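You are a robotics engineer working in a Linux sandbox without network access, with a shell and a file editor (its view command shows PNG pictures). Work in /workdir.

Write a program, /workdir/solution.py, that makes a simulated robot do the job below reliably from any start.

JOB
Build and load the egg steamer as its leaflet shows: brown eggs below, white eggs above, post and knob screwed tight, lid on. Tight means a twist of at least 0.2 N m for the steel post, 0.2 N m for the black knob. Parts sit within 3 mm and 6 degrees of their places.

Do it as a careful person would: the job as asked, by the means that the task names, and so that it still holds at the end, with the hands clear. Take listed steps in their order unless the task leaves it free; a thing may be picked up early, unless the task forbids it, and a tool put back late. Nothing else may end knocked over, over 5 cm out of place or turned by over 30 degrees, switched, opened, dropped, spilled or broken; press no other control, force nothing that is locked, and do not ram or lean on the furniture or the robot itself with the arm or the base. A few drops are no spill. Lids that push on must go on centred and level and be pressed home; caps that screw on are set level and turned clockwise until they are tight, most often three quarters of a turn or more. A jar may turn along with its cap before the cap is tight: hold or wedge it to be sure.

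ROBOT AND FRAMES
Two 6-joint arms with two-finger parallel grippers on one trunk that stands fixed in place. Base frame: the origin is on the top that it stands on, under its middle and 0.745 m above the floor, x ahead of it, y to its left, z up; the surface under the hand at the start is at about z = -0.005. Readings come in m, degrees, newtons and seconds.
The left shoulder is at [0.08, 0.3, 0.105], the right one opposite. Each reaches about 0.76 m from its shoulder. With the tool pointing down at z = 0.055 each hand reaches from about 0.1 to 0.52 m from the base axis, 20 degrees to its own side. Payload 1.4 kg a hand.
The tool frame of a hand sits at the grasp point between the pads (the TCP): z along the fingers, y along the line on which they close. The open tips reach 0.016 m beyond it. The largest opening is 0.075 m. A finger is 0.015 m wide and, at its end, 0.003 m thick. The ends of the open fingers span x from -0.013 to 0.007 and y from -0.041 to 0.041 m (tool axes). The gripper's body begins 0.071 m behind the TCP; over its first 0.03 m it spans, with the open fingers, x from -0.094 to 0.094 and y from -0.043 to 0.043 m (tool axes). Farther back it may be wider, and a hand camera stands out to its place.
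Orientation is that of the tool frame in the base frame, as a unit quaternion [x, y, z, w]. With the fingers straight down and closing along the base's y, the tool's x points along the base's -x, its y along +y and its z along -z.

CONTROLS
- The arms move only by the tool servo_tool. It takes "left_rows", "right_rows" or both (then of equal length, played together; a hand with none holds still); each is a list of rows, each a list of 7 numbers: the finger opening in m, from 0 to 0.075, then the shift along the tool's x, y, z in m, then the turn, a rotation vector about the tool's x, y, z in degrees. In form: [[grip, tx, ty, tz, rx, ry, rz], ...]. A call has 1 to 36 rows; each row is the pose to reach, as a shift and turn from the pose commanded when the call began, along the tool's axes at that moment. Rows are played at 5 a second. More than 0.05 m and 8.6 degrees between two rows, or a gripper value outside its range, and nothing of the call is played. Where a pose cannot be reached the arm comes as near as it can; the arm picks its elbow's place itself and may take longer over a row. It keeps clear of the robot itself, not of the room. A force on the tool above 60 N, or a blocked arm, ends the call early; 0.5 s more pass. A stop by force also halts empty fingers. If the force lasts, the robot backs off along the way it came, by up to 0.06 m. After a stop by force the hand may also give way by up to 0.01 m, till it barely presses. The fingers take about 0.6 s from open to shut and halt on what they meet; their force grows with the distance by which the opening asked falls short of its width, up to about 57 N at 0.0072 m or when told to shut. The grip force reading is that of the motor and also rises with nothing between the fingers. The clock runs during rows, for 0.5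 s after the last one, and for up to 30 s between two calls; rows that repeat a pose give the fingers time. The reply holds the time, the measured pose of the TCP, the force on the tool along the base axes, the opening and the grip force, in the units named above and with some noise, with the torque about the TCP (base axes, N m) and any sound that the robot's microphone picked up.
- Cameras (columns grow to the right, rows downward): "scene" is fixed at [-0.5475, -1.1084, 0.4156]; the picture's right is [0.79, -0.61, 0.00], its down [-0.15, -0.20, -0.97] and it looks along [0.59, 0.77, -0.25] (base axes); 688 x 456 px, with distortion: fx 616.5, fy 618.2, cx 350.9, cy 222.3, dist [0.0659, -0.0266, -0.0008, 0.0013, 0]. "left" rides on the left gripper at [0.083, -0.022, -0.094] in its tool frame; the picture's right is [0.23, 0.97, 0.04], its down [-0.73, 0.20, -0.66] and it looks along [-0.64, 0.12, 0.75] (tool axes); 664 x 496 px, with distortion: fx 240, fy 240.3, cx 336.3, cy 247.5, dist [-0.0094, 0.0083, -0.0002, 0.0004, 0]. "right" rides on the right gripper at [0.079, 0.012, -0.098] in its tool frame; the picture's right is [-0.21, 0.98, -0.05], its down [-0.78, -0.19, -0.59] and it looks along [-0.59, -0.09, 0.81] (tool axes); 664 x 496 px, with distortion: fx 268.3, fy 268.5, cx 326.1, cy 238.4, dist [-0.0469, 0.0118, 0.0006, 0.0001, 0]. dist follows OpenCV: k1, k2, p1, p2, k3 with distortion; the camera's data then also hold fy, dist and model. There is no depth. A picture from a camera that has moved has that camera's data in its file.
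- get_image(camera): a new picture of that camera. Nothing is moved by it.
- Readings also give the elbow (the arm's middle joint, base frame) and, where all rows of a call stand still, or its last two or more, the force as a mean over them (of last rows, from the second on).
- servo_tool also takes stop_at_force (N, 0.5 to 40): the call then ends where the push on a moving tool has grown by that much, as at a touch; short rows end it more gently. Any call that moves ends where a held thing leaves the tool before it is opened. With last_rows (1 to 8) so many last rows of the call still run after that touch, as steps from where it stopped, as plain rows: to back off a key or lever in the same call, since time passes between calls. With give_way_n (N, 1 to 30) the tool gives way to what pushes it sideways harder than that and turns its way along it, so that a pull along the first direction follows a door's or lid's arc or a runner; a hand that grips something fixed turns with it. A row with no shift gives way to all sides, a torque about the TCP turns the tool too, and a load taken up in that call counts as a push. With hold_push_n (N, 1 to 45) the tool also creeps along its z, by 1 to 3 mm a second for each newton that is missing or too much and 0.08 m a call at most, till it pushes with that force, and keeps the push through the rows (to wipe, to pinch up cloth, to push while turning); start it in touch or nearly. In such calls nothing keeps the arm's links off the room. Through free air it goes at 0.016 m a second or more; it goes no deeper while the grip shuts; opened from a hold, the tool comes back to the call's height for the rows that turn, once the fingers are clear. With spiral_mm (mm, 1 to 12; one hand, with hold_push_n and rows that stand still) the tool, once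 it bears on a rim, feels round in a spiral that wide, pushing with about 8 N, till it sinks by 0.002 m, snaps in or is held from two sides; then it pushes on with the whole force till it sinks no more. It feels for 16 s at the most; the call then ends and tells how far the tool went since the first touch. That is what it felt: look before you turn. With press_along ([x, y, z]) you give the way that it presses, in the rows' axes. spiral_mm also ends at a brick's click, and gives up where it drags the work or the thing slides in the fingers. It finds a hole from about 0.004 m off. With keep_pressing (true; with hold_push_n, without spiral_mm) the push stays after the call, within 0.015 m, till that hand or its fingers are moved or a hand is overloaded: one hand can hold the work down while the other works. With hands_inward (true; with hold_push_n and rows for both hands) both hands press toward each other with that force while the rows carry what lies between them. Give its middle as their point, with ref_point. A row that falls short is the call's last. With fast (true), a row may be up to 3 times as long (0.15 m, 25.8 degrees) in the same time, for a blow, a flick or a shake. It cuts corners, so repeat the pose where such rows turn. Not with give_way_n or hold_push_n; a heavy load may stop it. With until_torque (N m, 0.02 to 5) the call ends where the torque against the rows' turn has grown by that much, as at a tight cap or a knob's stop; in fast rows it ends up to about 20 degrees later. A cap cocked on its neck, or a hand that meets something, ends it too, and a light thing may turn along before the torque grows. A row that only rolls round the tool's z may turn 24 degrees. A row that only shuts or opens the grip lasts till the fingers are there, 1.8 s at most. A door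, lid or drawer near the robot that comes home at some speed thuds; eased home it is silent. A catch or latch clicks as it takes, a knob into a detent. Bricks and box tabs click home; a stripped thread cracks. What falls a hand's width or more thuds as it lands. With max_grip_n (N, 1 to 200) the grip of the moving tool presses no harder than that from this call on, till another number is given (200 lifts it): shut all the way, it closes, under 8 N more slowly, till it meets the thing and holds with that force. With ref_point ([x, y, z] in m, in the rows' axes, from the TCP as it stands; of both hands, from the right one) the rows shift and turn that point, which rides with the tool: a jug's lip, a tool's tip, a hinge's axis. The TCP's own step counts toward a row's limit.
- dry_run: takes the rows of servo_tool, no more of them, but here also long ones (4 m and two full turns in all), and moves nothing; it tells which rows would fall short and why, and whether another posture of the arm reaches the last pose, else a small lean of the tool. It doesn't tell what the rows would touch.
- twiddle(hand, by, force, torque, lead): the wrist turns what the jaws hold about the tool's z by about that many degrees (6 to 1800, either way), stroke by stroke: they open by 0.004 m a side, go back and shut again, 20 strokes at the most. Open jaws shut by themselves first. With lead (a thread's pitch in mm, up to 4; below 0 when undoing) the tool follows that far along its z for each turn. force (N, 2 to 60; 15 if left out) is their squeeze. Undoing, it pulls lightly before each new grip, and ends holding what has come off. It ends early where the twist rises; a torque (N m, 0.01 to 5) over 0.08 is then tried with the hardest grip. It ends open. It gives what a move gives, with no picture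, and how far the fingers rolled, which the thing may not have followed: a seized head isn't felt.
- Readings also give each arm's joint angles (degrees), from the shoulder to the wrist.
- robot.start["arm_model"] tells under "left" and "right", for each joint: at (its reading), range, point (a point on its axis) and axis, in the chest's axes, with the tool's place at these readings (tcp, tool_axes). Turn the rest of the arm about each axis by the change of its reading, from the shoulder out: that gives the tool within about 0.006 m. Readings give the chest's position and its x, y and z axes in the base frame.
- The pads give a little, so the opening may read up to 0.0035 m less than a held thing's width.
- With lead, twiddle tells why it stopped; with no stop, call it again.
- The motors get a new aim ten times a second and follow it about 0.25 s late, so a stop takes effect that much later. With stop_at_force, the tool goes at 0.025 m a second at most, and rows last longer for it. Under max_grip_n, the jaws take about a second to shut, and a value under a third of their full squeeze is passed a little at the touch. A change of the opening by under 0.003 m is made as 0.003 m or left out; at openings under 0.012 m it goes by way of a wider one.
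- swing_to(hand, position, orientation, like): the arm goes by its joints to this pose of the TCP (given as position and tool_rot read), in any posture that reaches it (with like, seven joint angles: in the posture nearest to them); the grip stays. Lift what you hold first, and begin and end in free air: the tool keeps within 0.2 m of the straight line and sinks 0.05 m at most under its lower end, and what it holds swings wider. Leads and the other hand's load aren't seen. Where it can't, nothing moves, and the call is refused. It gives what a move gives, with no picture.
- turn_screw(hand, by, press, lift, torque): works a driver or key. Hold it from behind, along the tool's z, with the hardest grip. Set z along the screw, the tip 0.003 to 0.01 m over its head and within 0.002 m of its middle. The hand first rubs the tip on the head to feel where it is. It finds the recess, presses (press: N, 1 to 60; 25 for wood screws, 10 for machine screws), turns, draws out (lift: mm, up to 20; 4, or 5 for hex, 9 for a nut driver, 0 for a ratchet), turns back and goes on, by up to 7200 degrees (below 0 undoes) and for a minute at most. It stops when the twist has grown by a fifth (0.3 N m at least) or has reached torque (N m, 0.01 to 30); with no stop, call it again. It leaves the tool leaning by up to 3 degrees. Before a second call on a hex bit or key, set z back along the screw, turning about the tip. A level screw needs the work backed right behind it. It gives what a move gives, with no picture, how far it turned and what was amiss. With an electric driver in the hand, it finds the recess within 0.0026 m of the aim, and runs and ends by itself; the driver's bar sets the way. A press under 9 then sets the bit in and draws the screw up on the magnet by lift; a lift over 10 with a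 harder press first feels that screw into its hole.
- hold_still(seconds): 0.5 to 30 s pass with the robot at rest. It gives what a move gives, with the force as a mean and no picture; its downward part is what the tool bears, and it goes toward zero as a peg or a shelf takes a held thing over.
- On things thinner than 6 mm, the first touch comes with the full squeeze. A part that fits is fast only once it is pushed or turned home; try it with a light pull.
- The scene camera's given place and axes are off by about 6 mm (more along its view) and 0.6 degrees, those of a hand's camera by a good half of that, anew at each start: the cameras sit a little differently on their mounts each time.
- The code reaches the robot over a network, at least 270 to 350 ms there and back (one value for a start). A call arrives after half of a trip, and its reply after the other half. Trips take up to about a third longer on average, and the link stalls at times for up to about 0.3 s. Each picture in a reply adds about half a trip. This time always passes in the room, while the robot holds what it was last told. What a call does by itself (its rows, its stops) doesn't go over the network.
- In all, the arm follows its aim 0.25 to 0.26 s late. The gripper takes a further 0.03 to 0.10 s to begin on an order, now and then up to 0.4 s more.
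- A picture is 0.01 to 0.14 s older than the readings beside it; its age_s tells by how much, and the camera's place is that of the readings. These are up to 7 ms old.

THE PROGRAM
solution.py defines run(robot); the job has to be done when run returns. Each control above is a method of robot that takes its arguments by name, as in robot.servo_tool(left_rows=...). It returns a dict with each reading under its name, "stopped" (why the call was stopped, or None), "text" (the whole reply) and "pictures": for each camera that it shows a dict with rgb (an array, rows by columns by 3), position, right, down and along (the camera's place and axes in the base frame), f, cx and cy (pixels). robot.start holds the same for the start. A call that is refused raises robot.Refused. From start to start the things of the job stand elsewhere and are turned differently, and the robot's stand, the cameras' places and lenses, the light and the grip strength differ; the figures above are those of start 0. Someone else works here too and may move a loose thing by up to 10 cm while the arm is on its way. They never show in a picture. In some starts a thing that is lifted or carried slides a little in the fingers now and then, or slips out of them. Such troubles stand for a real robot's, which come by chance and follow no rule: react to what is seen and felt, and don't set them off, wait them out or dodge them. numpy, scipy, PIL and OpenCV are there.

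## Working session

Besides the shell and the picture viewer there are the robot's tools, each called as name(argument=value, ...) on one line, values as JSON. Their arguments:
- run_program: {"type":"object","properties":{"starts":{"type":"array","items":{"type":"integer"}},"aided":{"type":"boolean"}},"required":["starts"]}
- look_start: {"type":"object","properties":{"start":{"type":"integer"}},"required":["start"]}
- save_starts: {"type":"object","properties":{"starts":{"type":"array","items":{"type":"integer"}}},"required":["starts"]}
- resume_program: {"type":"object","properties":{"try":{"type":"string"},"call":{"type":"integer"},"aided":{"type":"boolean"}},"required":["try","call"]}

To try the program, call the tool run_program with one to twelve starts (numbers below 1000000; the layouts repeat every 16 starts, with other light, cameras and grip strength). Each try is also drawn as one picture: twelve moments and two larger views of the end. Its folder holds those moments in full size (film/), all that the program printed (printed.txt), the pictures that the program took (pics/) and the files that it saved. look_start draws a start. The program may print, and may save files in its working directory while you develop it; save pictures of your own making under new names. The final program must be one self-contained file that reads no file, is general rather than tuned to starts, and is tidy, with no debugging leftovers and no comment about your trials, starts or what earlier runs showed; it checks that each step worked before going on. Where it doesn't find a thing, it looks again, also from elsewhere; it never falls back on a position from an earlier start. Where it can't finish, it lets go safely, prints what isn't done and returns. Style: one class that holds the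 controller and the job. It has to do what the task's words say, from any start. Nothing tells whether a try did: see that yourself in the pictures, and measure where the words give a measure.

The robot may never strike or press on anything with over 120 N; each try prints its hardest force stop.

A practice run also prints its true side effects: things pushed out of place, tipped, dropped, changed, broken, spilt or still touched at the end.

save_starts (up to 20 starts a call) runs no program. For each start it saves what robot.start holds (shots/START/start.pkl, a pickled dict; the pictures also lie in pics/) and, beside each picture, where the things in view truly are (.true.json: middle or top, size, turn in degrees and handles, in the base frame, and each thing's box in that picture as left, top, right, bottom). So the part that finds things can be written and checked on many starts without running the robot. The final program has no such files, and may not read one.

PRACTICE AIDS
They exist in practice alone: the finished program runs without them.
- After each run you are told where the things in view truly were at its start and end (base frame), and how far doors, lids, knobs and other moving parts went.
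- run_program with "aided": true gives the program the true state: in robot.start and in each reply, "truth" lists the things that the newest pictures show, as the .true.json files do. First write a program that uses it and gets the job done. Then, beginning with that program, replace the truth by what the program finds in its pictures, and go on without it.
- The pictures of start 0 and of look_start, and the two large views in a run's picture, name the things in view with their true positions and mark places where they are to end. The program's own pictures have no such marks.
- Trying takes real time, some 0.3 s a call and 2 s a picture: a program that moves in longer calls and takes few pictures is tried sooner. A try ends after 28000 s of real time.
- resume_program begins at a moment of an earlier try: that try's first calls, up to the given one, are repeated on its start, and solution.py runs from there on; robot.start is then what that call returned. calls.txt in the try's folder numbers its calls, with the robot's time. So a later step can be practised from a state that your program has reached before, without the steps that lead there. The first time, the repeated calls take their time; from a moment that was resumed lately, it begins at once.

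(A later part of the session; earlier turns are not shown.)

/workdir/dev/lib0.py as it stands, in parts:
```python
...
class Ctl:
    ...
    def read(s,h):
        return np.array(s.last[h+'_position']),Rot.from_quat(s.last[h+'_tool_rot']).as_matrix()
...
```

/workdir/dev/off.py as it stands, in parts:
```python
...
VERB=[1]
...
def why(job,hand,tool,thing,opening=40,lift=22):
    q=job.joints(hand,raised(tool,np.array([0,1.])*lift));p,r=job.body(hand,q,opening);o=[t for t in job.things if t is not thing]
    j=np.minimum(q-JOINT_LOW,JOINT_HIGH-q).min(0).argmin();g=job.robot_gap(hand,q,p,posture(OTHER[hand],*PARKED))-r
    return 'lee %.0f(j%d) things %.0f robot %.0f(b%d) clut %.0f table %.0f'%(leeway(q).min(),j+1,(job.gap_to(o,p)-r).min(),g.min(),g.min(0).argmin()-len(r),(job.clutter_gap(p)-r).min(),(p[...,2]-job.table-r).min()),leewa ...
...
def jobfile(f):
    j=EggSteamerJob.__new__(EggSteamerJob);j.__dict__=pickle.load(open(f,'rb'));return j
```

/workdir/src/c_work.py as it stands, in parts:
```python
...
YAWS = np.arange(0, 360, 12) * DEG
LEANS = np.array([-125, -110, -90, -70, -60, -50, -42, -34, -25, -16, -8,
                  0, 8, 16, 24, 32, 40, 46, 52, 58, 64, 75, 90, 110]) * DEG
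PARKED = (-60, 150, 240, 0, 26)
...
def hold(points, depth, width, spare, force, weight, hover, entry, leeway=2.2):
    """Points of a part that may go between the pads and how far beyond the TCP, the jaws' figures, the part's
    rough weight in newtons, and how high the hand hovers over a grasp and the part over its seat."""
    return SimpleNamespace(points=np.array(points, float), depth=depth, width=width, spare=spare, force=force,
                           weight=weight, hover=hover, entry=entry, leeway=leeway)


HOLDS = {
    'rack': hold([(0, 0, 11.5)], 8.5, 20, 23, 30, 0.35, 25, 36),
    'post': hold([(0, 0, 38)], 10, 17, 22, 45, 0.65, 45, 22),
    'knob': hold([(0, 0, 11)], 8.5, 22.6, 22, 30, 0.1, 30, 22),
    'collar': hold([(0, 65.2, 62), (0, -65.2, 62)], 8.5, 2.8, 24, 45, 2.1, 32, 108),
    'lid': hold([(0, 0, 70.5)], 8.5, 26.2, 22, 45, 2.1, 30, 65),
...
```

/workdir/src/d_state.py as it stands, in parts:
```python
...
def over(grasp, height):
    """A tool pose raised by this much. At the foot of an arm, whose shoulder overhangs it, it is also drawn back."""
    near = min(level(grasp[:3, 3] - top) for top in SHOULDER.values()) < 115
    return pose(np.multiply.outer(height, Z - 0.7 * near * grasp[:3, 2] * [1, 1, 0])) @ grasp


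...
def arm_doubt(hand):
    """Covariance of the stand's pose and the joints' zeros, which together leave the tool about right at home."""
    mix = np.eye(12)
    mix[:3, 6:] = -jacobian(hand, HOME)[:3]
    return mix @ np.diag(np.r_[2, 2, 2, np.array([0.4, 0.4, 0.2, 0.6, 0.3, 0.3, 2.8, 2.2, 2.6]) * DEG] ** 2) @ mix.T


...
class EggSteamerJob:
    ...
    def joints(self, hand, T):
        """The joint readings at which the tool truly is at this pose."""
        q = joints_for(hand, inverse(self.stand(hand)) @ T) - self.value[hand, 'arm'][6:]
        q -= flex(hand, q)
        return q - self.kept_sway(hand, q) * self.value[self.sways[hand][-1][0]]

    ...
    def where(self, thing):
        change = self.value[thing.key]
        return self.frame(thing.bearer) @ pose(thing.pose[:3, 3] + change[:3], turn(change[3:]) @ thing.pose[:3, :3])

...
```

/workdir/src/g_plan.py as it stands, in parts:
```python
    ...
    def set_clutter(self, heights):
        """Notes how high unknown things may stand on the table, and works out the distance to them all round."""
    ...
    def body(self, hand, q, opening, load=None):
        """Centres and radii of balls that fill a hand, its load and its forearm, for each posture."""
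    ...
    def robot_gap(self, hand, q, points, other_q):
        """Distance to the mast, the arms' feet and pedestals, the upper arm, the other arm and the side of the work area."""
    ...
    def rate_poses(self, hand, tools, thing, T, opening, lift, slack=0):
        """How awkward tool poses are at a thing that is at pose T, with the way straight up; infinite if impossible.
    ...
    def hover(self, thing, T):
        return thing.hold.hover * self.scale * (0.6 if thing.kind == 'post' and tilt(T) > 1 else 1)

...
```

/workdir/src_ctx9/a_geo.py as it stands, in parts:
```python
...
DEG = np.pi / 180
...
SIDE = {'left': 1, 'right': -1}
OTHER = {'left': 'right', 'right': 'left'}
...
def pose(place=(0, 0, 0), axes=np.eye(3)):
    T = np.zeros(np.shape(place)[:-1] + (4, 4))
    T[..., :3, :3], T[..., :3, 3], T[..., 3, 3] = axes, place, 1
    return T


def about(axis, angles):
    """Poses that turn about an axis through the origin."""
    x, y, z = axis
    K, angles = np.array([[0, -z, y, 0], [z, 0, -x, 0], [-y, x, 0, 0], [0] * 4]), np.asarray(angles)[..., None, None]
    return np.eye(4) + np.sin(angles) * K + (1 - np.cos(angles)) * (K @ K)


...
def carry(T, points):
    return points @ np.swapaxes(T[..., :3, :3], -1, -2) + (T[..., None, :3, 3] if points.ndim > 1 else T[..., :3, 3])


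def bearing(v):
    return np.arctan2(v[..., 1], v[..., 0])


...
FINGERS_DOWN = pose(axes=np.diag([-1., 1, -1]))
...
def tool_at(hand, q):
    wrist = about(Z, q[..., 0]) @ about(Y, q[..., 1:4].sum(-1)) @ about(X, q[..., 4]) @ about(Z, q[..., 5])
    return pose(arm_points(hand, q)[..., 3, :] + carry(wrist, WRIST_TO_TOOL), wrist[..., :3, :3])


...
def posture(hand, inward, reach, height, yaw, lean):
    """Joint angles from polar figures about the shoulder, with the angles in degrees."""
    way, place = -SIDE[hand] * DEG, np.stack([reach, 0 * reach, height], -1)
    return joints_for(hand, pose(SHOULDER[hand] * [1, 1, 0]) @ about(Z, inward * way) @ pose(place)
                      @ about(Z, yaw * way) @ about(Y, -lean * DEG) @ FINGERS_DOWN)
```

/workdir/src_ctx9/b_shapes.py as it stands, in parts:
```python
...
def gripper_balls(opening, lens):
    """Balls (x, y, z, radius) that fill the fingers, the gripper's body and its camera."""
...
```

View /workdir/runs/057_start527/pics/000_scene.png

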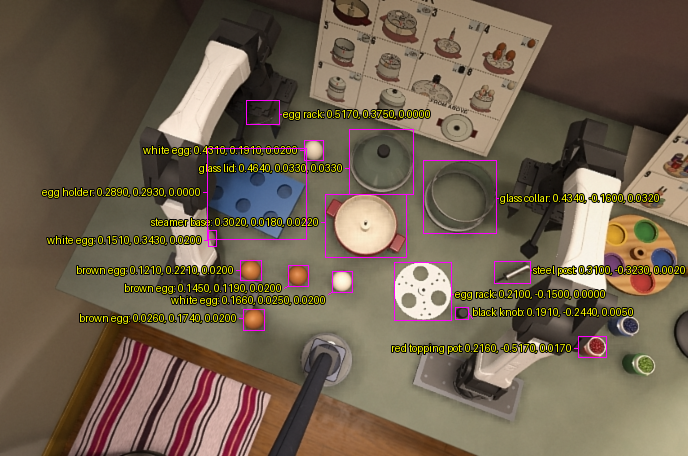

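```bash
cd /workdir && grep ASKED runs/055_start527/notes.txt | cut -c1-110 | awk '{print}' | sort -k14 | head -70
```

```text
561 ASKED left [ 25.62 173.74  23.9 ] [ 0.  0. -1.] 20.63 -0.88 ..xxxxxxxxxxxxxxxxxx left hand would fall shor
589 ASKED left [ 22.23 172.86  23.9 ] [ 0.  0. -1.] 14.63 -0.90 ..xxxxxxxxxxxxxxxxxx left hand would fall shor
378 ASKED left [ 25.46 173.85  23.7 ] [ 0.  0. -1.] 20.23 -0.94 ..xxxxxxxxxxxxxxxxxx left hand would fall shor
407 ASKED left [ 22.06 172.99  23.7 ] [ 0.  0. -1.] 14.23 -0.96 ..xxxxxxxxxxxxxxxxxx left hand would fall shor
269 ASKED left [ 24.71 173.68  23.6 ] [ 0.13  0.05 -0.99] 19.47 -1.61 xxxxxxxxxxxxxxxxxxxx left hand would fal
410 ASKED left [ 26.32 170.45  23.7 ] [ 0.  0. -1.] 104.23 -1.84 ..xxxxxxxxxxxxxxxxxx left hand would fall sho
303 ASKED left [ 25.2  174.59  23.6 ] [ 0.03 -0.14 -0.99] 103.47 -10.63 ..xxxxxxxxxxxxxxxxxx left hand would f
607 ASKED left [ 25.62 173.74  23.9 ] [ 0.  0. -1.] 2.63 -11.13 xxxxxxxxxxxxxxxxxxxx left hand would fall shor
427 ASKED left [ 25.46 173.85  23.7 ] [ 0.  0. -1.] 2.23 -11.20 ..xxxxxxxxxxxxxxxxxx left hand would fall shor
444 ASKED left [ 25.46 173.85  23.7 ] [ 0.  0. -1.] 116.23 -12.73 ..xxxxxxxxxxxxxxxxxx left hand would fall sh
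322 ASKED left [ 25.13 174.56  23.6 ] [ 0.05 -0.13 -0.99] 109.47 -14.29 ..xxxxxxxxxxxxxxxxxx left hand would f
326 ASKED left [ 25.06 174.54  23.6 ] [ 0.06 -0.13 -0.99] 115.47 -15.69 ..xxxxxxxxxxxxxxxxxx left hand would f
685 ASKED left [ 25.8  172.59  24.9 ] [ 0.06 -0.4  -0.91] 98.63 -15.78 ..xxxxxxxxxxxxxxxxxx left hand would fa
687 ASKED left [ 25.92 172.61  24.9 ] [ 0.1  -0.39 -0.91] 104.63 -17.34 ..xxxxxxxxxxx.xxxxxx left hand would f
686 ASKED left [ 26.03 172.65  24.9 ] [ 0.14 -0.38 -0.91] 110.63 -17.34 ..xxxxxxxxxxxxxxxxxx left hand would f
594 ASKED left [ 26.51 170.35  23.9 ] [ 0.  0. -1.] 104.63 -2.00 ..xxxxxxxxxxxxxxxxxx left hand would fall sho
381 ASKED left [ 25.46 173.85  23.7 ] [ 0.  0. -1.] 26.23 -2.03 ..xxxxxxxxxxxxxxxxxx left hand would fall shor
564 ASKED left [ 25.62 173.74  23.9 ] [ 0.  0. -1.] 26.63 -2.45 ..xxxxxxxxxxxxxxxxxx left hand would fall shor
413 ASKED left [ 22.32 172.3   23.7 ] [ 0.  0. -1.] 26.23 -2.55 ..xxx.....x.x..xx.x. left hand would fall shor
597 ASKED left [ 22.49 172.17  23.9 ] [ 0.  0. -1.] 26.63 -2.95 ..xxx.....x.x..x..x. left hand would fall shor
602 ASKED left [ 22.16 173.22  23.9 ] [ 0.  0. -1.] 8.63 -4.26 ..xxxxxxxxxxxxxxxxxx left hand would fall short
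568 ASKED left [ 25.62 173.74  23.9 ] [ 0.  0. -1.] 14.63 -4.29 ..xxxxxxxxxxxxxxxxxx left hand would fall shor
419 ASKED left [ 21.99 173.35  23.7 ] [ 0.  0. -1.] 8.23 -4.32 ..xxxxxxxxxxxxxxxxxx left hand would fall short
386 ASKED left [ 25.46 173.85  23.7 ] [ 0.  0. -1.] 14.23 -4.35 ..xxxxxxxxxxxxxxxxxx left hand would fall shor
279 ASKED left [ 24.77 173.55  23.6 ] [ 0.12  0.07 -0.99] 31.47 -4.98 xxxxxxxxxxxxxxxxxxxx left hand would fal
275 ASKED left [ 24.68 173.75  23.6 ] [ 0.14  0.03 -0.99] 13.47 -5.04 ..xxxxxxxxxxxxxxxxxx left hand would fal
388 ASKED left [ 25.46 173.85  23.7 ] [ 0.  0. -1.] 104.23 -5.23 ..xxxxxxxxxxxxxxxxxx left hand would fall sho
572 ASKED left [ 25.62 173.74  23.9 ] [ 0.  0. -1.] 104.63 -5.39 ..xxxxxxxxxxxxxxxxxx left hand would fall sho
426 ASKED left [ 26.67 170.56  23.7 ] [ 0.  0. -1.] 110.23 -5.77 ..xxxxxxxxxxxxxxxxxx left hand would fall sho
611 ASKED left [ 26.85 170.47  23.9 ] [ 0.  0. -1.] 110.63 -5.92 ..xxxxxxxxxxxxxxxxxx left hand would fall sho
616 ASKED left [ 22.12 173.58  23.9 ] [ 0.  0. -1.] 2.63 -7.64 xxxxxxxxxxxxxxxxxxxx left hand would fall short
434 ASKED left [ 21.96 173.71  23.7 ] [ 0.  0. -1.] 2.23 -7.70 ..xxxxxxxxxxxxxxxxxx left hand would fall short
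580 ASKED left [ 25.62 173.74  23.9 ] [ 0.  0. -1.] 8.63 -7.72 ..xxxxxxxxxxxxxxxxxx left hand would fall short
398 ASKED left [ 25.46 173.85  23.7 ] [ 0.  0. -1.] 8.23 -7.78 ..xxxxxxxxxxxxxxxxxx left hand would fall short
287 ASKED left [ 24.67 173.82  23.6 ] [ 0.14  0.02 -0.99] 7.47 -8.47 ..xxxxxxxxxxxxxxxxxx left hand would fall
405 ASKED left [ 25.46 173.85  23.7 ] [ 0.  0. -1.] 110.23 -9.05 ..xxxxxxxxxxxxxxxxxx left hand would fall sho
588 ASKED left [ 25.62 173.74  23.9 ] [ 0.  0. -1.] 110.63 -9.20 ..xxxxxxxxxxxxxxxxxx left hand would fall sho
439 ASKED left [ 27.   170.71  23.7 ] [ 0.  0. -1.] 116.23 -9.59 ..xxxxxxxxxxxxxxxxxx left hand would fall sho
626 ASKED left [ 27.19 170.61  23.9 ] [ 0.  0. -1.] 116.63 -9.73 ..xxxxxxxxxxxxxxxxxx left hand would fall sho
625 ASKED left [ 25.62 173.74  23.9 ] [ 0.  0. -1.] 98.63 -9.82 ..xxxxxxxxxxxxxxxxxx left hand would fall shor
292 ASKED left [ 22.2  172.4   23.65] [ 0.  0. -1.] 25.47 -1.52 ..xxx..x.xx.x..x.xx. left hand would fall shor
321 ASKED left [ 25.95 174.27  23.6 ] [-0.12 -0.07 -0.99] 31.47 -11.73 ..xxxxxxxxxxx..x.xx. left hand would fa
400 ASKED left [ 24.87 173.48  23.65] [ 0.12  0.07 -0.99] 32.23 -5.75 ..xxxxxxxxxxx..xx.x. left hand would fal
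586 ASKED left [ 25.04 173.37  23.86] [ 0.12  0.08 -0.99] 32.63 -6.00 ..xxxxxxxxxxx..xx.x. left hand would fal
315 ASKED left [ 26.01 171.21  24.09] [ 0.03 -0.14 -0.99] 103.47 -7.26 ..xxxxxxxxxxx..xxx.x left hand would fa
293 ASKED left [ 26.18 170.51  23.65] [ 0.  0. -1.] 103.47 -1.70 ..xxxxxxxxxxx..xxx.x left hand would fall sho
581 ASKED left [ 21.9  171.88  23.37] [ 0.12  0.06 -0.99] 26.63 1.09 ..xxxxxxxxxxx..xxxx. left hand would fall
491 ASKED left [ 25.26 175.21  23.51] [ 0.04 -0.27 -0.96] 98.23 -15.82 ..xxxxxxxxxxx.xx.xxx left hand would fa
323 ASKED left [ 25.82 171.98  24.42] [ 0.06 -0.27 -0.96] 103.47 -13.06 ..xxxxxxxxxxx.xxxx.x left hand would f
466 ASKED left [ 25.94 171.92  24.47] [ 0.07 -0.27 -0.96] 104.23 -13.47 ..xxxxxxxxxxx.xxxx.x left hand would f
504 ASKED left [ 25.74 172.72  24.69] [ 0.1  -0.39 -0.91] 104.23 -17.54 ..xxxxxxxxxxx.xxxx.x left hand would f
653 ASKED left [ 26.12 171.82  24.67] [ 0.07 -0.27 -0.96] 104.63 -13.60 ..xxxxxxxxxxx.xxxx.x left hand would f
437 ASKED left [ 26.14 171.16  24.14] [ 0.03 -0.13 -0.99] 104.23 -7.68 ..xxxxxxxxxxx.xxxx.x left hand would fa
619 ASKED left [ 26.32 171.06  24.34] [ 0.04 -0.13 -0.99] 104.63 -7.83 ..xxxxxxxxxxx.xxxxxx left hand would fa
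669 ASKED left [ 25.41 175.1   23.71] [ 0.04 -0.27 -0.96] 98.63 -15.21 ..xxxxxxxxxxx.xxxxxx left hand would fa
318 ASKED left [ 26.28 171.3   24.09] [ 0.05 -0.13 -0.99] 109.47 -11.02 ..xxxxxxxxxxxxxxxxxx left hand would f
421 ASKED left [ 25.29 174.52  23.65] [ 0.03 -0.13 -0.99] 104.23 -11.04 ..xxxxxxxxxxxxxxxxxx left hand would f
452 ASKED left [ 26.41 171.25  24.14] [ 0.05 -0.13 -0.99] 110.23 -11.42 ..xxxxxxxxxxxxxxxxxx left hand would f
463 ASKED left [ 25.22 174.5   23.65] [ 0.05 -0.13 -0.99] 110.23 -14.67 ..xxxxxxxxxxxxxxxxxx left hand would f
473 ASKED left [ 25.15 174.47  23.65] [ 0.06 -0.12 -0.99] 116.23 -15.64 ..xxxxxxxxxxxxxxxxxx left hand would f
479 ASKED left [ 26.68 171.36  24.14] [ 0.06 -0.12 -0.99] 116.23 -14.99 ..xxxxxxxxxxxxxxxxxx left hand would f
485 ASKED left [ 25.12 175.18  23.51] [ 0.07 -0.27 -0.96] 104.23 -16.73 ..xxxxxxxxxxxxxxxxxx left hand would f
488 ASKED left [ 24.98 175.14  23.51] [ 0.1  -0.26 -0.96] 110.23 -16.90 ..xxxxxxxxxxxxxxxxxx left hand would f
493 ASKED left [ 26.14 171.98  24.47] [ 0.1  -0.26 -0.96] 110.23 -15.93 ..xxxxxxxxxxxxxxxxxx left hand would f
494 ASKED left [ 26.33 172.07  24.47] [ 0.12 -0.25 -0.96] 116.23 -16.29 ..xxxxxxxxxxxxxxxxxx left hand would f
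503 ASKED left [ 25.86 172.76  24.69] [ 0.14 -0.38 -0.91] 110.22 -17.54 ..xxxxxxxxxxxxxxxxxx left hand would f
610 ASKED left [ 25.45 174.41  23.86] [ 0.04 -0.13 -0.99] 104.63 -11.18 ..xxxxxxxxxxxxxxxxxx left hand would f
635 ASKED left [ 26.6  171.15  24.34] [ 0.05 -0.13 -0.99] 110.63 -11.56 ..xxxxxxxxxxxxxxxxxx left hand would f
647 ASKED left [ 25.38 174.39  23.86] [ 0.05 -0.13 -0.99] 110.63 -14.80 ..xxxxxxxxxxxxxxxxxx left hand would f
655 ASKED left [ 25.31 174.36  23.86] [ 0.06 -0.12 -0.99] 116.63 -15.55 ..xxxxxxxxxxxxxxxxxx left hand would f
```

```bash
cd /workdir/dev && export OMP_NUM_THREADS=1 OPENBLAS_NUM_THREADS=1 && cat > mc.py <<'EOF'
exec(open('off.py').read())
VERB[0]=0
j=jobfile('/workdir/runs/055_start527/job_07_c558_t789.0.pkl')
j.set_clutter(j.clutter)
def readgap(j,hand,q,opening):
    balls=gripper_balls(opening,j.mount[hand][:3,3])
    p,r=j.body(hand,q,opening)
    p[:,:len(balls)]=carry(tool_at(hand,q),balls[:,:3])
    return (j.robot_gap(hand,q,p,posture(OTHER[hand],*PARKED))-r).min(1)
# calibrate on asked data of all runs
rows=[]
import re
for f in sorted(glob.glob('/workdir/runs/05[2-6]_*/job_*.pkl')):
    try: k=jobfile(f)
    except Exception as e: continue
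    n=int(f.split('job_')[1][:2])
    if n not in (6,7,8,15,16,17): continue
    k.caution=0
    for h in SIDE:
        for q,c in getattr(k,'asked',{}).get(h,[]):
            rows.append((readgap(k,h,q[None],41.6*k.scale+17)[0],c,int(f.split('start')[1].split('/')[0]),*tool_at(h,q)[:3,3]))
R=np.array(rows);print(len(R))
for lo in range(-20,20,2):
    m=(R[:,0]>=lo)&(R[:,0]<lo+2)
    if m.any(): print(lo,m.sum(),'barred %.2f'%np.isinf(R[m,1]).mean(),'cost',np.median(R[m,1]))
print(j.value['left','arm'][:3],j.value['left','arm'][3:]/DEG)
for t in j.things: print(t.name,j.where(t)[:3,3],t.bearer if isinstance(t.bearer,str) else t.bearer.name)
EOF
python3 mc.py
```

```text
442
-20 23 barred 1.00 cost inf
-18 27 barred 0.96 cost inf
-16 31 barred 0.97 cost inf
-14 57 barred 1.00 cost inf
-12 43 barred 1.00 cost inf
-10 47 barred 1.00 cost inf
-8 54 barred 0.94 cost inf
-6 34 barred 0.82 cost inf
-4 37 barred 0.62 cost inf
-2 14 barred 0.36 cost 0.0
0 17 barred 0.29 cost 0.0
2 11 barred 0.09 cost 0.0
4 4 barred 0.00 cost 0.0
6 5 barred 0.00 cost 0.0
8 3 barred 0.00 cost 0.0
10 4 barred 0.00 cost 0.0
12 3 barred 0.00 cost 0.0
16 5 barred 0.20 cost 0.0
[-4.77  1.31 -1.09] [-0.   -1.2   0.04  0.51 -0.03  0.39 -1.2   1.57  0.11]
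steamer base [302.56  17.14  -6.82] table
egg rack [ 210.09 -149.74   -6.8 ] table
egg rack [302.18  16.25  28.04] steamer base
glass collar [ 433.19 -159.92   -6.81] table
brown egg [339.67   9.29  49.03] egg rack
brown egg [289.55  52.3   48.71] egg rack
brown egg [ 25.62 173.74  21.  ] table
glass lid [463.4   33.58  -6.81] table
white egg [150.21 342.64  21.57] table
white egg [429.71 191.26  21.27] table
white egg [165.66  25.13  21.74] table
black knob [ 191.12 -243.27   -6.8 ] table
steel post [302.57  17.14  43.  ] steamer base
```

```bash
cd /workdir/dev && export OMP_NUM_THREADS=1 OPENBLAS_NUM_THREADS=1 && cat > mc2.py <<'EOF'
exec(open('off.py').read())
VERB[0]=0
j=jobfile('/workdir/runs/055_start527/job_07_c558_t789.0.pkl')
j.set_clutter(j.clutter);j.caution=0
def readgap(j,hand,q,opening):
    balls=gripper_balls(opening,j.mount[hand][:3,3])
    p,r=j.body(hand,q,opening)
    p[:,:len(balls)]=carry(tool_at(hand,q),balls[:,:3])
    return (j.robot_gap(hand,q,p,posture(OTHER[hand],*PARKED))-r).min(1)
egg=[t for t in j.things if t.name=='brown egg' and t.bearer=='table'][0]
egg.hold=HOLDS['egg'];T=j.where(egg)
rng=np.random.default_rng(1)
fam=[(0,0,17,5),(3.5,0,17,5),(3.5,0,10,5),(3.5,8,17,5),(3.5,16,17,5),(0,16,17,5),(0,24,17,5),(3.5,16,10,5)]
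print(fam)
for it in range(14):
    if it:
        for h in SIDE: j.value[h,'arm']=np.r_[-1, 0, -2.8, 0, -0.9 * DEG, np.zeros(7)]+rng.multivariate_normal(np.zeros(12),arm_doubt(h))
    out=[]
    for off,roll,spare,depth in fam:
        best=(-99,0,0,'')
        for h in SIDE:
          for r in {roll,-roll}:
            yaws=np.r_[YAWS,YAWS+YAWS[1]/2];L=LEANS[np.abs(LEANS)<70*DEG]
            leaning=pose(egg.hold.points[0]*j.scale)@about(Y,-L)@FINGERS_DOWN@about(X,r*DEG)
            tools=(pose(T[:3,3])@about(Z,yaws)@leaning.reshape(-1,1,4,4)@pose((-off,0,-depth))).reshape(-1,4,4)
            op=41.6*j.scale+spare
            c=j.rate_poses(h,tools,egg,T,op,j.hover(egg,T),20)
            ok=np.isfinite(c)&(c<14)
            if not ok.any(): continue
            tt=tools[ok]
            g=np.min([readgap(j,h,j.joints(h,np.array([over(t,z) for t in tt])),op) for z in (0,30,60)],0)
            i=g.argmax()
            if g[i]>best[0]: best=(g[i],bearing(tt[i][:3,0])/DEG,np.repeat(L,len(yaws))[ok][i]/DEG,h[0],c[ok][i])
        out.append('%5.1f(%4.0f %3.0f%s %4.1f)'%best if best[0]>-99 else ' '*21)
    print(' '.join(out),flush=True)
EOF
python3 mc2.py
```

```text
[(0, 0, 17, 5), (3.5, 0, 17, 5), (3.5, 0, 10, 5), (3.5, 8, 17, 5), (3.5, 16, 17, 5), (0, 16, 17, 5), (0, 24, 17, 5), (3.5, 16, 10, 5)]
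 -1.8(  96 -16l  2.3)   0.9(  36 -16l  3.6)   0.9(  96 -16l  2.2)   1.5(  36   0l  3.0)   1.2(  96   0l  2.1)   0.6(  96   0l  2.0)   2.8(  54  -8l  2.8)   1.2(  96   0l  2.0)
  3.6(  36 -25l  7.9)   4.8(  30 -25l 11.9)   4.5(  36 -25l  9.9)   4.9(  30  -8l  1.5)   6.0(  36   0l  1.3)   3.3(  36   0l  1.9)   3.7(  48  -8l  3.7)   4.2(  36   0l  1.8)
 30.9(   6 -25l 13.6)  34.1( -12 -16l  9.5)  39.5( -18 -16l 11.3)  37.9( -12 -16l 13.1)  34.1(  -6  -8l  8.5)  35.0(  -6  -8l 12.0)  33.4(  84  16l  6.5)  39.4( -36  -8l  9.7)
  0.7(  36 -25l  7.8)   2.0(  30 -16l  5.2)   1.8(  36 -25l  9.7)   4.6(  30  -8l  1.0)   3.1(  36   0l  1.3)   0.3(  36   0l  1.9)   6.2(  48  -8l  3.7)   1.2(  36   0l  1.8)
 13.4(  12 -25l 12.7)  15.8(  12 -25l 13.1)  15.7(  12 -25l 13.2)  17.7(  12 -16l 10.5)  14.6(   6 -16l 12.3)  11.2(   6 -16l 12.5)   9.1(  78  -8l  9.0)  13.9(   6 -16l 11.0)
  6.1(  30 -25l 10.7)   8.9(  30 -25l 11.7)   7.1(  30 -25l 11.5)   5.8(  24   0l  1.5)   2.8(  36   8l  2.2)   2.8(  96   0l  2.0)   5.9(  90   0l  5.5)   1.4(  96   8l  2.3)
 -0.9(  90 -16l  2.7)   1.4(  90 -16l  3.1)   1.4(  90 -16l  2.0)  -0.8(  96  -8l  1.6)   0.3(  66 -16l  4.0)  -0.2(  66 -16l  5.2)   1.0(  66 -16l  4.2)  -1.0(  66 -16l  4.1)
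 -2.1(  96 -16l  2.3)   1.3(  96 -16l  1.6)   1.7(  96 -16l  1.6)  -0.1(  96 -16l  1.8)   1.6(  96   0l  2.0)  -0.2(  96   0l  2.0)   1.7(  54  -8l  2.7)   1.6(  96   0l  1.9)
 11.6(  30 -25l 10.7)  14.3(  30 -25l 11.6)  12.7(  30 -25l 11.4)   9.7(  24   0l  1.5)   5.1(  36   8l  2.1)   4.2(  36   8l  2.7)   7.4(  90   0l  5.5)   5.0(  36   8l  2.6)
  4.4( 114  -8l  3.9)   7.5( 114  -8l  3.3)   8.6( 114  -8l  3.0)   9.1( 114   0l  3.3)   8.0(  66  -8l 12.9)   7.1(  78 -16l  9.1)  10.8(  78 -16l 10.0)   9.5(  66  -8l 12.9)
  8.7(  30 -16l  3.4)  11.3(  30 -25l 11.7)   9.5(  30 -25l 11.5)   8.1(  24   0l  1.5)   5.2(  96   8l  2.3)   2.2(  36   8l  2.7)   9.7(  90   0l  5.5)   5.7(  96   8l  2.3)
  4.4(  30  -8l  2.8)   6.7(  30 -16l  5.1)   5.1(  30 -16l  4.6)   5.6(  30   0l  1.2)   6.5(  42   0l  2.2)   4.7(  42   0l  2.3)   2.7(  66 -16l  2.8)   5.2(  42   0l  2.2)
  9.1( 108  -8l  3.3)   9.0( 114  -8l  3.2)  10.5( 114  -8l  2.9)   9.9( 114   0l  3.2)   6.6( 102  16l  3.8)   8.4( 102   8l  3.4)   9.6(  96   8l  2.9)   7.3( 114 -16l  3.2)
 20.9(  18 -25l 12.0)  21.9(  18 -25l 12.7)  21.9(  18 -25l 12.4)  21.2(  12 -16l 10.5)  15.3(  -0 -16l 11.6)  11.8(  -0 -16l 11.5)  17.0(  84   0l  5.1)  14.9(  -0 -16l 10.9)
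```

```bash
cd /workdir && grep -c "ASKED right" runs/055_start527/notes.txt; grep "ASKED right" runs/055_start527/notes.txt | cut -c1-260 | head -12; grep -n "JOINT_LOW\|JOINT_HIGH\|def leeway\|def posture" -A1 src/a_geo.py | head -30; cd dev; export OMP_NUM_THREADS=1 OPENBLAS_NUM_THREADS=1; cat > mc3.py <<'EOF'
exec(open('off.py').read())
VERB[0]=0
j=jobfile('/workdir/runs/055_start527/job_07_c558_t789.0.pkl')
j.set_clutter(j.clutter);j.caution=0
egg=[t for t in j.things if t.name=='brown egg' and t.bearer=='table'][0]
egg.hold=HOLDS['egg'];T=j.where(egg)
for yaw in (48,66,78,90,102,114):
  for lean in (-16,0,16,32,46,58):
    tool=pose(T[:3,3])@about(Z,yaw*DEG)@pose(egg.hold.points[0]*j.scale)@about(Y,-lean*DEG)@FINGERS_DOWN@pose((0,0,-5))
    print(yaw,lean,tool[:3,2],why(j,'right',tool,egg,60,48)[0],j.joints('right',tool)/DEG)
EOF
python3 mc3.py
```

```text
12
484 ASKED right [ 27.05 170.62  22.18] [-0.32  0.65 -0.69] -63.76 -15.01 xxxxxxxxxxxxxxxxxxxx right hand would fall short: row 11, 12, 13, 14, 15, 16, 17, 18, 19, 20, 21, 22, 23, 24, 25, 26, 27, 28, 29, 30, 31, 32, 33, 34, 35, 36 (row 11: the arm would meet th
486 ASKED right [ 27.37 170.81  22.18] [-0.38  0.61 -0.69] -57.76 -19.12 xxxxxxxxxxxxxxxxxxxx right hand would fall short: row 11, 12, 13, 14, 15, 16, 17, 18, 19, 20, 21, 22, 23, 24, 25, 26, 27, 28, 29, 30, 31, 32, 33, 34, 35, 36 (row 11: the arm would meet th
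510 ASKED right [ 25.97 172.8   24.69] [-0.32  0.65 -0.69] -63.76 -18.16 xxxxxxxxxxxxxxxxxxxx right hand would fall short: row 11, 12, 13, 14, 15, 16, 17, 18, 19, 20, 21, 22, 23, 24, 25, 26, 27, 28, 29, 30, 31, 32, 33, 34, 35, 36 (row 11: the arm would meet th
515 ASKED right [ 26.56 172.44  24.54] [-0.49  0.62 -0.62] -51.75 -16.58 xxxxxxxxxxxxxxxxxxxx right hand would fall short: row 11, 12, 13, 14, 15, 16, 17, 18, 19, 20, 21, 22, 23, 24, 25, 26, 27, 28, 29, 30, 31, 32, 33, 34, 35, 36 (row 11: the arm would meet th
527 ASKED right [ 26.7  172.57  24.54] [-0.55  0.56 -0.62] -45.75 -19.44 xxxxxxxxxxxxxxxxxxxx right hand would fall short: row 11, 12, 13, 14, 15, 16, 17, 18, 19, 20, 21, 22, 23, 24, 25, 26, 27, 28, 29, 30, 31, 32, 33, 34, 35, 36 (row 11: the arm would meet th
667 ASKED right [ 27.23 170.53  22.38] [-0.32  0.64 -0.69] -63.35 -15.21 ..xxxxxxxxxxxxxxxxxx right hand would fall short: row 19, 20, 21, 22, 23, 24, 25, 26, 27, 28, 29, 30, 31, 32, 33, 34, 35, 36 (row 19: the arm would meet the robot's body; short by 0.018 m
674 ASKED right [ 27.56 170.71  22.38] [-0.39  0.61 -0.69] -57.35 -19.32 ..xxxxxxxxxxxxxxxxxx right hand would fall short: row 16, 19, 20, 21, 22, 23, 24, 25, 26, 27, 28, 29, 30, 31, 32, 33, 34, 35, 36 (row 16: joint 4 at its end (1 is at the shoulder); short 
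692 ASKED right [ 26.14 172.7   24.9 ] [-0.32  0.64 -0.69] -63.35 -18.36 ..xxxxxxxxxxxxxxxxxx right hand would fall short: row 19, 20, 21, 22, 23, 24, 25, 26, 27, 28, 29, 30, 31, 32, 33, 34, 35, 36 (row 19: the arm would meet the robot's body; short by 0.018 m
696 ASKED right [ 26.58 172.24  24.74] [-0.42  0.66 -0.62] -57.35 -14.48 ..xxxxxxxxxxxxxxxxxx right hand would fall short: row 16, 19, 20, 21, 22, 23, 24, 25, 26, 27, 28, 29, 30, 31, 32, 33, 34, 35, 36 (row 16: joint 4 at its end (1 is at the shoulder); short 
702 ASKED right [ 26.74 172.35  24.74] [-0.49  0.62 -0.62] -51.35 -16.60 ..xxxxxxxxxxxxxxxxxx right hand would fall short: row 16, 19, 20, 21, 22, 23, 24, 25, 26, 27, 28, 29, 30, 31, 32, 33, 34, 35, 36 (row 16: joint 4 at its end (1 is at the shoulder); short 
704 ASKED right [ 26.42 172.14  24.74] [-0.35  0.7  -0.62] -63.35 -12.09 ..xxxxxxxxxxxxxxxxxx right hand would fall short: row 19, 20, 21, 22, 23, 24, 25, 26, 27, 28, 29, 30, 31, 32, 33, 34, 35, 36 (row 19: the arm would meet the robot's body; short by 0.021 m
706 ASKED right [ 26.88 172.47  24.74] [-0.55  0.56 -0.62] -45.35 -19.63 ..xxxxxxxxxxxxxxxxxx right hand would fall short: row 15, 19, 20, 21, 22, 23, 24, 25, 26, 27, 28, 29, 30, 31, 32, 33, 34, 35, 36 (row 15: the arm would meet the other arm; short by 0.054 
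92:JOINT_LOW = np.array([-147.8, -87.8, 20, -87.8, -87.8, -117.8]) * DEG
93:JOINT_HIGH = np.array([147.8, 117.8, 175, 87.8, 87.8, 117.8]) * DEG
94-FINGERS_DOWN = pose(axes=np.diag([-1., 1, -1]))
--
121:def leeway(q):
122-    """Degrees left to the nearest joint limit."""
123:    return np.minimum(q - JOINT_LOW, JOINT_HIGH - q).min(-1) / DEG
124-
--
126:def posture(hand, inward, reach, height, yaw, lean):
127-    """Joint angles from polar figures about the shoulder, with the angles in degrees."""
48 -16 [-0.18 -0.2  -0.96] lee -24(j4) things 49 robot -45(b-6) clut 41 table 5 [ 85.67  74.96  14.05 107.2   -9.71  35.24]
48 0 [ 0.  0. -1.] lee -15(j4) things 49 robot -76(b-6) clut 44 table 15 [88.78 65.44 25.86 91.86  0.01 39.59]
48 16 [ 0.18  0.2  -0.96] lee 14(j4) things 49 robot -85(b-6) clut 34 table 15 [92.64 44.16 64.57 62.76 11.26 42.46]
48 32 [ 0.35  0.39 -0.85] lee 36(j4) things 49 robot -55(b-6) clut -2 table 15 [97.11 33.35 85.48 41.88 23.81 43.48]
48 46 [ 0.48  0.53 -0.69] lee 47(j1) things 49 robot -21(b-6) clut -42 table 15 [101.23  27.71 100.02  23.44  35.49  42.14]
48 58 [ 0.57  0.63 -0.53] lee 42(j5) things 49 robot -40(b-5) clut -60 table -15 [104.66  25.72 110.77   5.21  45.5   38.25]
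66 -16 [-0.11 -0.25 -0.96] lee -26(j4) things 49 robot -59(b-5) clut 22 table 1 [ 88.2   75.42  14.04 108.82  -5.94  20.06]
66 0 [ 0.  0. -1.] lee -15(j4) things 49 robot -88(b-6) clut 50 table 13 [90.08 71.43 14.06 97.64  0.03 22.89]
66 16 [ 0.11  0.25 -0.96] lee 18(j4) things 49 robot -83(b-6) clut 35 table 15 [92.49 42.94 66.87 58.8   7.14 24.57]
66 32 [ 0.22  0.48 -0.85] lee 45(j4) things 49 robot -48(b-6) clut 6 table 15 [95.39 29.73 92.08 32.53 15.24 24.68]
66 46 [ 0.29  0.66 -0.69] lee 50(j1) things 49 robot -17(b-6) clut -5 table 15 [ 98.21  22.72 109.46   9.47  22.82  22.93]
66 58 [ 0.34  0.77 -0.53] lee 47(j1) things 49 robot -33(b-5) clut -16 table -15 [100.66  20.45 121.92 -12.27  29.21  19.55]
78 -16 [-0.06 -0.27 -0.96] lee -26(j4) things 49 robot -73(b-5) clut 14 table -0 [ 90.03  75.58  14.04 109.44  -3.22  10.21]
78 0 [ 0.  0. -1.] lee -15(j4) things 49 robot -93(b-6) clut 53 table 13 [91.05 71.52 14.06 97.55  0.05 11.86]
78 16 [ 0.06  0.27 -0.96] lee 20(j4) things 49 robot -82(b-6) clut 39 table 15 [92.37 42.48 67.76 57.23  3.99 12.83]
78 32 [ 0.11  0.52 -0.85] lee 49(j4) things 49 robot -44(b-6) clut 0 table 15 [94.   28.39 94.57 28.93  8.55 12.83]
78 46 [ 0.15  0.7  -0.69] lee 52(j1) things 49 robot -43(b-9) clut -25 table 15 [ 95.63  20.91 112.96   4.33  12.82  11.75]
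78 58 [ 0.18  0.83 -0.53] lee 49(j3) things 49 robot -43(b-9) clut -36 table -15 [ 97.08  18.55 125.99 -18.3   16.43   9.81]
90 -16 [-0.   -0.28 -0.96] lee -26(j4) things 49 robot -84(b-5) clut 9 table -1 [ 91.92  75.63  14.04 109.69  -0.42   0.48]
90 0 [ 0.  0. -1.] lee -15(j4) things 49 robot -96(b-6) clut 51 table 12 [92.05 71.55 14.06 97.51  0.06  0.86]
90 16 [ 0.    0.28 -0.96] lee 21(j4) things 49 robot -82(b-6) clut 37 table 15 [92.25 42.29 68.12 56.58  0.68  1.16]
90 32 [ 0.    0.53 -0.85] lee 50(j4) things 49 robot -39(b-6) clut -2 table 15 [92.51 27.85 95.59 27.45  1.44  1.3 ]
90 46 [ 0.    0.72 -0.69] lee 55(j1) things 49 robot -56(b-9) clut -28 table 15 [ 92.79  20.19 114.38   2.22   2.2    1.25]
90 58 [ 0.    0.85 -0.53] lee 47(j3) things 49 robot -56(b-9) clut -38 table -15 [ 93.05  17.81 127.65 -20.74   2.88   1.03]
102 -16 [ 0.06 -0.27 -0.96] lee -26(j4) things 49 robot -93(b-5) clut 11 table -0 [ 93.82  75.58  14.04 109.56   2.39  -9.24]
102 0 [ 0.  0. -1.] lee -15(j4) things 49 robot -101(b-6) clut 47 table 12 [ 93.07  71.52  14.06  97.53   0.08 -10.12]
102 16 [-0.06  0.27 -0.96] lee 20(j4) things 49 robot -81(b-6) clut 42 table 15 [ 92.12  42.38  67.96  56.87  -2.66 -10.51]
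102 32 [-0.11  0.52 -0.85] lee 50(j4) things 49 robot -35(b-6) clut 12 table 15 [ 91.    28.11  95.15  28.07  -5.73 -10.2 ]
102 46 [-0.15  0.7  -0.69] lee 58(j1) things 49 robot -41(b-9) clut -5 table 15 [ 89.9   20.56 113.77   3.04  -8.53  -9.16]
102 58 [-0.18  0.83 -0.53] lee 48(j3) things 49 robot -41(b-9) clut -15 table -15 [ 88.95  18.23 126.94 -19.88 -10.81  -7.59]
114 -16 [ 0.11 -0.25 -0.96] lee -26(j4) things 49 robot -95(b-5) clut 14 table 1 [ 95.67  75.41  14.04 109.06   5.15 -19.02]
114 0 [ 0.  0. -1.] lee -15(j4) things 49 robot -100(b-6) clut 43 table 13 [ 94.05  71.43  14.06  97.6    0.09 -21.14]
114 16 [-0.11  0.25 -0.96] lee 19(j4) things 49 robot -81(b-6) clut 50 table 15 [ 92.    42.74  67.27  58.09  -5.88 -22.24]
114 32 [-0.22  0.48 -0.85] lee 47(j4) things 49 robot -32(b-23) clut 28 table 15 [ 89.56  29.18  93.23  30.81 -12.63 -21.92]
114 46 [-0.29  0.66 -0.69] lee 61(j1) things 49 robot -13(b-9) clut 1 table 15 [ 87.2   22.   111.11   6.85 -18.85 -20.03]
114 58 [-0.34  0.77 -0.53] lee 51(j3) things 49 robot -14(b-9) clut -9 table -15 [ 85.16  19.78 123.86 -15.57 -23.99 -16.84]
```

```bash
cd /workdir/dev && export OMP_NUM_THREADS=1 OPENBLAS_NUM_THREADS=1 && sed -e 's/^fam=.*/fam=[(0,0,17,5),(3.5,0,17,5),(0,0,17,9),(3.5,8,17,5),(0,16,17,5)];PARKED=(0,150,240,0,26);print(posture("left",*PARKED)\/DEG,arm_points("left",posture("left",*PARKED)))/' -e 's/        for h in SIDE:$/        for h in ["right"]:/' mc2.py > mc4.py && python3 mc4.py
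```

```text
[  0.   -32.22 100.36  85.86  -0.     0.  ] [[ 80.   300.   105.  ]
 [-60.77 300.   328.34]
 [144.21 300.   475.27]
 [176.65 300.   408.76]]
[(0, 0, 17, 5), (3.5, 0, 17, 5), (0, 0, 17, 9), (3.5, 8, 17, 5), (0, 16, 17, 5)]
 -2.3( -60  46r  4.7)  -1.2( -66  46r 13.7)   0.2( -60  46r  3.9)  -2.5( -72  46r 12.2)   1.0( -54  40r 12.2)
 -2.7(-114  32r  6.9)  -5.8(-114  32r  6.3)  -3.3(-114  32r  6.0)   2.7(  30   0r  2.7)   8.6(  30   8r  4.8)
 -1.2(-120  32r 10.1)   0.7(-120  32r 10.1)  -1.7(-120  32r  7.7)  13.9(  30   8r  3.1)  12.9(  30   8r  4.1)
 -4.7(-114  32r  6.9)  -2.6(  36   0r  4.7)  -3.0(-114  32r  6.0)   7.4(  36   0r  3.0)   6.3(-132  32r  7.3)
 -4.9(-120  32r 10.1)  -7.2(  30   0r  6.3)  -3.7(-120  32r  7.7)  -2.4(-126  32r  8.2)  -5.5( -54  40r 12.2)
  1.3( -60  46r  4.7)   1.3( -60  52r 12.7)   5.0( -60  46r  3.9)   2.1( -54  46r  5.2)   3.7( -48  40r  4.4)
 -5.3(-108  32r 12.9)  -5.4(  36   0r  5.4)  -7.3(-114  32r  6.0)   6.7(  36   0r  3.2)   5.8(  36   0r  4.6)
 -4.0(-108  32r 12.9)  -6.7(-108  32r  9.2)  -6.0(-114  32r  6.0)  -0.0(  36   0r  5.2)  11.7(  30   8r  4.2)
 -3.8(-126  32r 11.6)  -6.6(-126  32r 12.1)  -2.5(-126  32r  9.2)   5.2(  24   0r  3.0)   6.1(  24   0r  4.3)
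 -5.0(-120  32r 10.1)  -4.1(-114  32r  6.3)  -3.5(-120  32r  7.7)   2.0(  30   0r  3.8)  11.9(  24   8r  4.3)
 -4.8(-114  32r  6.9)  -3.2(-114  32r  6.3)  -5.2(-114  32r  6.0)   4.7(  30   8r  3.3)  19.0(  30   8r  4.3)
  2.6(  36   0r  4.7)   0.5(  36   0r  4.4)   3.1(  36   0r  4.5)  10.3(  36   0r  3.4)   9.5(-138  32r  8.7)
 -1.9(-126  32r 11.6)  -0.3(  30   0r  3.9)  -0.2(-126  32r  9.2)   3.5(  30   0r  2.9)   1.2(-138  32r  8.7)
 -5.2(-108  32r 12.9)  -4.2(  36   0r  5.0)  -5.1(-114  32r  6.0)   6.9(  36   0r  3.1)   6.3(  36   0r  4.5)
```

```bash
cd /workdir/dev && export OMP_NUM_THREADS=1 OPENBLAS_NUM_THREADS=1 && (sed -e 's/^fam=.*/fam=[(0,8,17,5),(0,12,17,5),(0,16,17,5),(0,24,17,5),(0,32,17,5),(3.5,12,17,5)]/' -e 's/        for h in SIDE:$/        for h in ["right"]:/' mc2.py > mc4.py && python3 mc4.py > mc4.out & sed -e 's/^fam=.*/fam=[(0,8,17,5),(0,12,17,5),(0,16,17,5),(0,24,17,5),(0,32,17,5),(3.5,12,17,5)];PARKED=(-30,150,240,0,26)/' -e 's/        for h in SIDE:$/        for h in ["right"]:/' mc2.py > mc5.py && python3 mc5.py > mc5.out; wait); cat mc4.out mc5.out
```

```text
[(0, 8, 17, 5), (0, 12, 17, 5), (0, 16, 17, 5), (0, 24, 17, 5), (0, 32, 17, 5), (3.5, 12, 17, 5)]
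 -2.4( -72  46r 13.8)  -3.4( -54  46r  9.7)  -3.5( -48  46r  7.8)  -2.7( -42  46r 12.3)  -3.0( -36  40r  6.2)  -3.1( -72  52r 13.9)
-19.8( -72  46r 13.8) -19.8( 162 -16r 13.2) -16.1( -78  46r 13.2) -12.4(-174  -8r 12.5)  -7.1(  30  24r  9.1) -19.7( -72  52r 13.9)
-14.4( -54  46r  8.1) -13.7( -48  46r  8.0) -11.8( -42  46r  8.5)  -6.1( 168  -8r 11.6)   0.2(  30  24r  8.8)  -8.8( -66  52r 11.9)
-16.4( -66  46r  7.6) -12.4( -72  46r  7.1) -14.6( -72  46r  6.3) -13.4( -42  46r 12.3) -10.8(  36  16r 10.2) -14.4( -72  52r 13.9)
 -6.9( -72  46r 13.8)  -9.3( -78  40r 12.8)  -9.6( -48  46r  7.8)  -9.1( -42  46r 12.3)  -7.9(-144  32r 13.0)  -9.9( -72  52r 13.9)
  1.3( -54  46r  8.1)   3.0( -54  46r  9.7)   2.7( -48  46r  7.8)   2.2( -42  46r 12.3)   1.6( -36  40r  6.2)   0.7( -72  52r 13.9)
-18.3( -72  46r 13.8) -19.2( -72  46r  7.1) -17.7( -78  46r 13.2) -17.4( -84  46r 13.3) -10.0(  36  24r 10.6) -21.5( -72  52r 13.9)
-26.2( -72  46r 14.0) -23.5( 162 -16r 13.4) -22.4( 162 -25r 13.2) -12.9( 180  -8r 11.6)  -7.8(  18  32r  8.7) -22.2( -72  52r 13.9)
-16.3( -72  46r 13.8) -14.0( 156 -16r 13.3) -14.2( -78  46r 13.2) -12.6( 168  -8r 11.4)  -8.2(  24  24r  8.3) -13.8( 156 -16r 12.4)
-23.8( -72  46r 13.8) -17.3( 162 -16r 13.0) -16.0( 162 -34r 12.3) -13.0(-174  -8r 12.5)  -5.1(  18  32r  8.7) -16.2( 156 -16r 12.9)
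-26.6( -72  46r 13.8) -15.8( 162 -16r 13.3) -18.1( 162 -25r 13.1)  -8.0( 168 -16r 12.0)  -3.7( 180 -16r 10.4) -16.9( 162 -16r 13.3)
-11.8( -66  46r  7.6)  -9.7( -72  46r  7.1)  -8.1( -72  46r  6.3)  -5.6( -42  46r 12.3)  -5.9(  30  16r  8.1)  -7.0( -66  52r 11.9)
 -6.2( -72  46r 13.8)  -7.5( -72  46r  7.1)  -6.0( -78  46r 13.2)  -8.7( -42  46r 12.3)  -6.1(-150  24r  5.5)  -9.1( -72  52r 13.9)
-16.5( -72  46r 13.8) -16.2( -72  46r  7.1) -15.8( -78  46r 13.2) -15.6( -84  46r 13.3)  -8.3(  36  16r 10.0) -18.5( -72  52r 13.9)
[(0, 8, 17, 5), (0, 12, 17, 5), (0, 16, 17, 5), (0, 24, 17, 5), (0, 32, 17, 5), (3.5, 12, 17, 5)]
 -1.0( -60  40r  9.5)  -0.5( -54  46r  9.1)   1.0( -54  40r 12.2)  -0.2( -48  32r  6.1)  -2.9( -36  32r  4.5)  -2.5( -54  46r  8.6)
-16.4( -72  46r 13.8) -11.0(-126  40r 13.3) -11.0(  24  24r 11.5)  10.7(  30   0r  4.0)   6.9(-150  32r 13.2) -13.8(-126  40r 13.7)
 -5.1( -60  46r  7.3)  -3.9( -66  46r  7.6)  -0.2(  24  24r 11.1)  11.0(  30   8r  4.5)  14.4(-156  24r  5.2)  -4.6(-126  40r 13.7)
-12.4( -72  40r  6.9)  -7.3(  36  -8r  5.5)  -2.4(  36  -8r  5.3)   0.5(-150  32r 10.8)   2.1(-144  32r 10.8)  -7.2(  36  -8r  6.5)
 -6.9( -72  46r 13.8)  -7.1( -54  46r  9.1)  -5.5( -54  40r 12.2)  -6.0( -48  32r  6.1)  -5.3(-144  32r 10.8)  -5.4(  30  -8r  4.4)
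  4.0( -54  46r  5.0)   4.8( -54  46r  9.1)   3.7( -48  40r  4.4)   3.7( -48  32r  6.1)   2.1( -36  32r  4.5)   2.9( -54  46r  8.6)
-18.0( -72  46r 13.8) -13.5(  36  -8r  6.9)  -4.0(  36  -8r  5.6)   1.1(  30   0r  3.3)   3.8(-150  32r 13.2) -12.3(  36  -8r  7.2)
-20.8( -54  40r  4.4) -15.8(  36  -8r 12.2) -14.1( 168   0r 11.9)   4.4(  30   0r  3.5)   2.5(-168  16r  7.1) -19.3(-126  40r 13.7)
-14.0( 156 -25r 13.1) -13.0( -78  40r 12.8)  -7.6(  18  16r  8.9)   4.1(  24   0r  4.8)   1.0(-156  32r 13.6) -13.3( 150  -8r 13.1)
-16.9( 156 -34r 13.1) -10.2(-126  40r 13.3) -10.9( 174   8r 11.6)  10.5(  30   0r  5.2)   6.1(-162  24r  5.2) -13.2(-126  40r 13.7)
-10.6( -48  46r  5.2)  -7.8( 168   0r 12.6)  -7.2( 168   0r 11.8)   5.4(  30   8r  4.6)  12.5(  18  16r  8.1) -10.4( -48  46r  5.7)
 -4.1( -66  46r  5.3)  -2.7(  36  -8r  5.3)  -1.9(  30   0r  2.9)   5.2(-150  32r 10.8)   5.9(-150  32r 13.2)  -4.8(  36  -8r  5.9)
 -4.9( -60  40r  9.5)  -4.7(  30  -8r  5.0)  -2.1(  30   0r  4.5)  -2.0(  30  -8r  4.3)  -1.7(-150  32r 13.2)  -7.2(  30  -8r  6.3)
-15.6( -78  32r  6.9) -10.4(  36  -8r  6.3)  -4.5(  36  -8r  5.7)   3.9(  36   0r  5.3)   6.1(-150  32r 13.2)  -9.4(  36  -8r  7.6)
```

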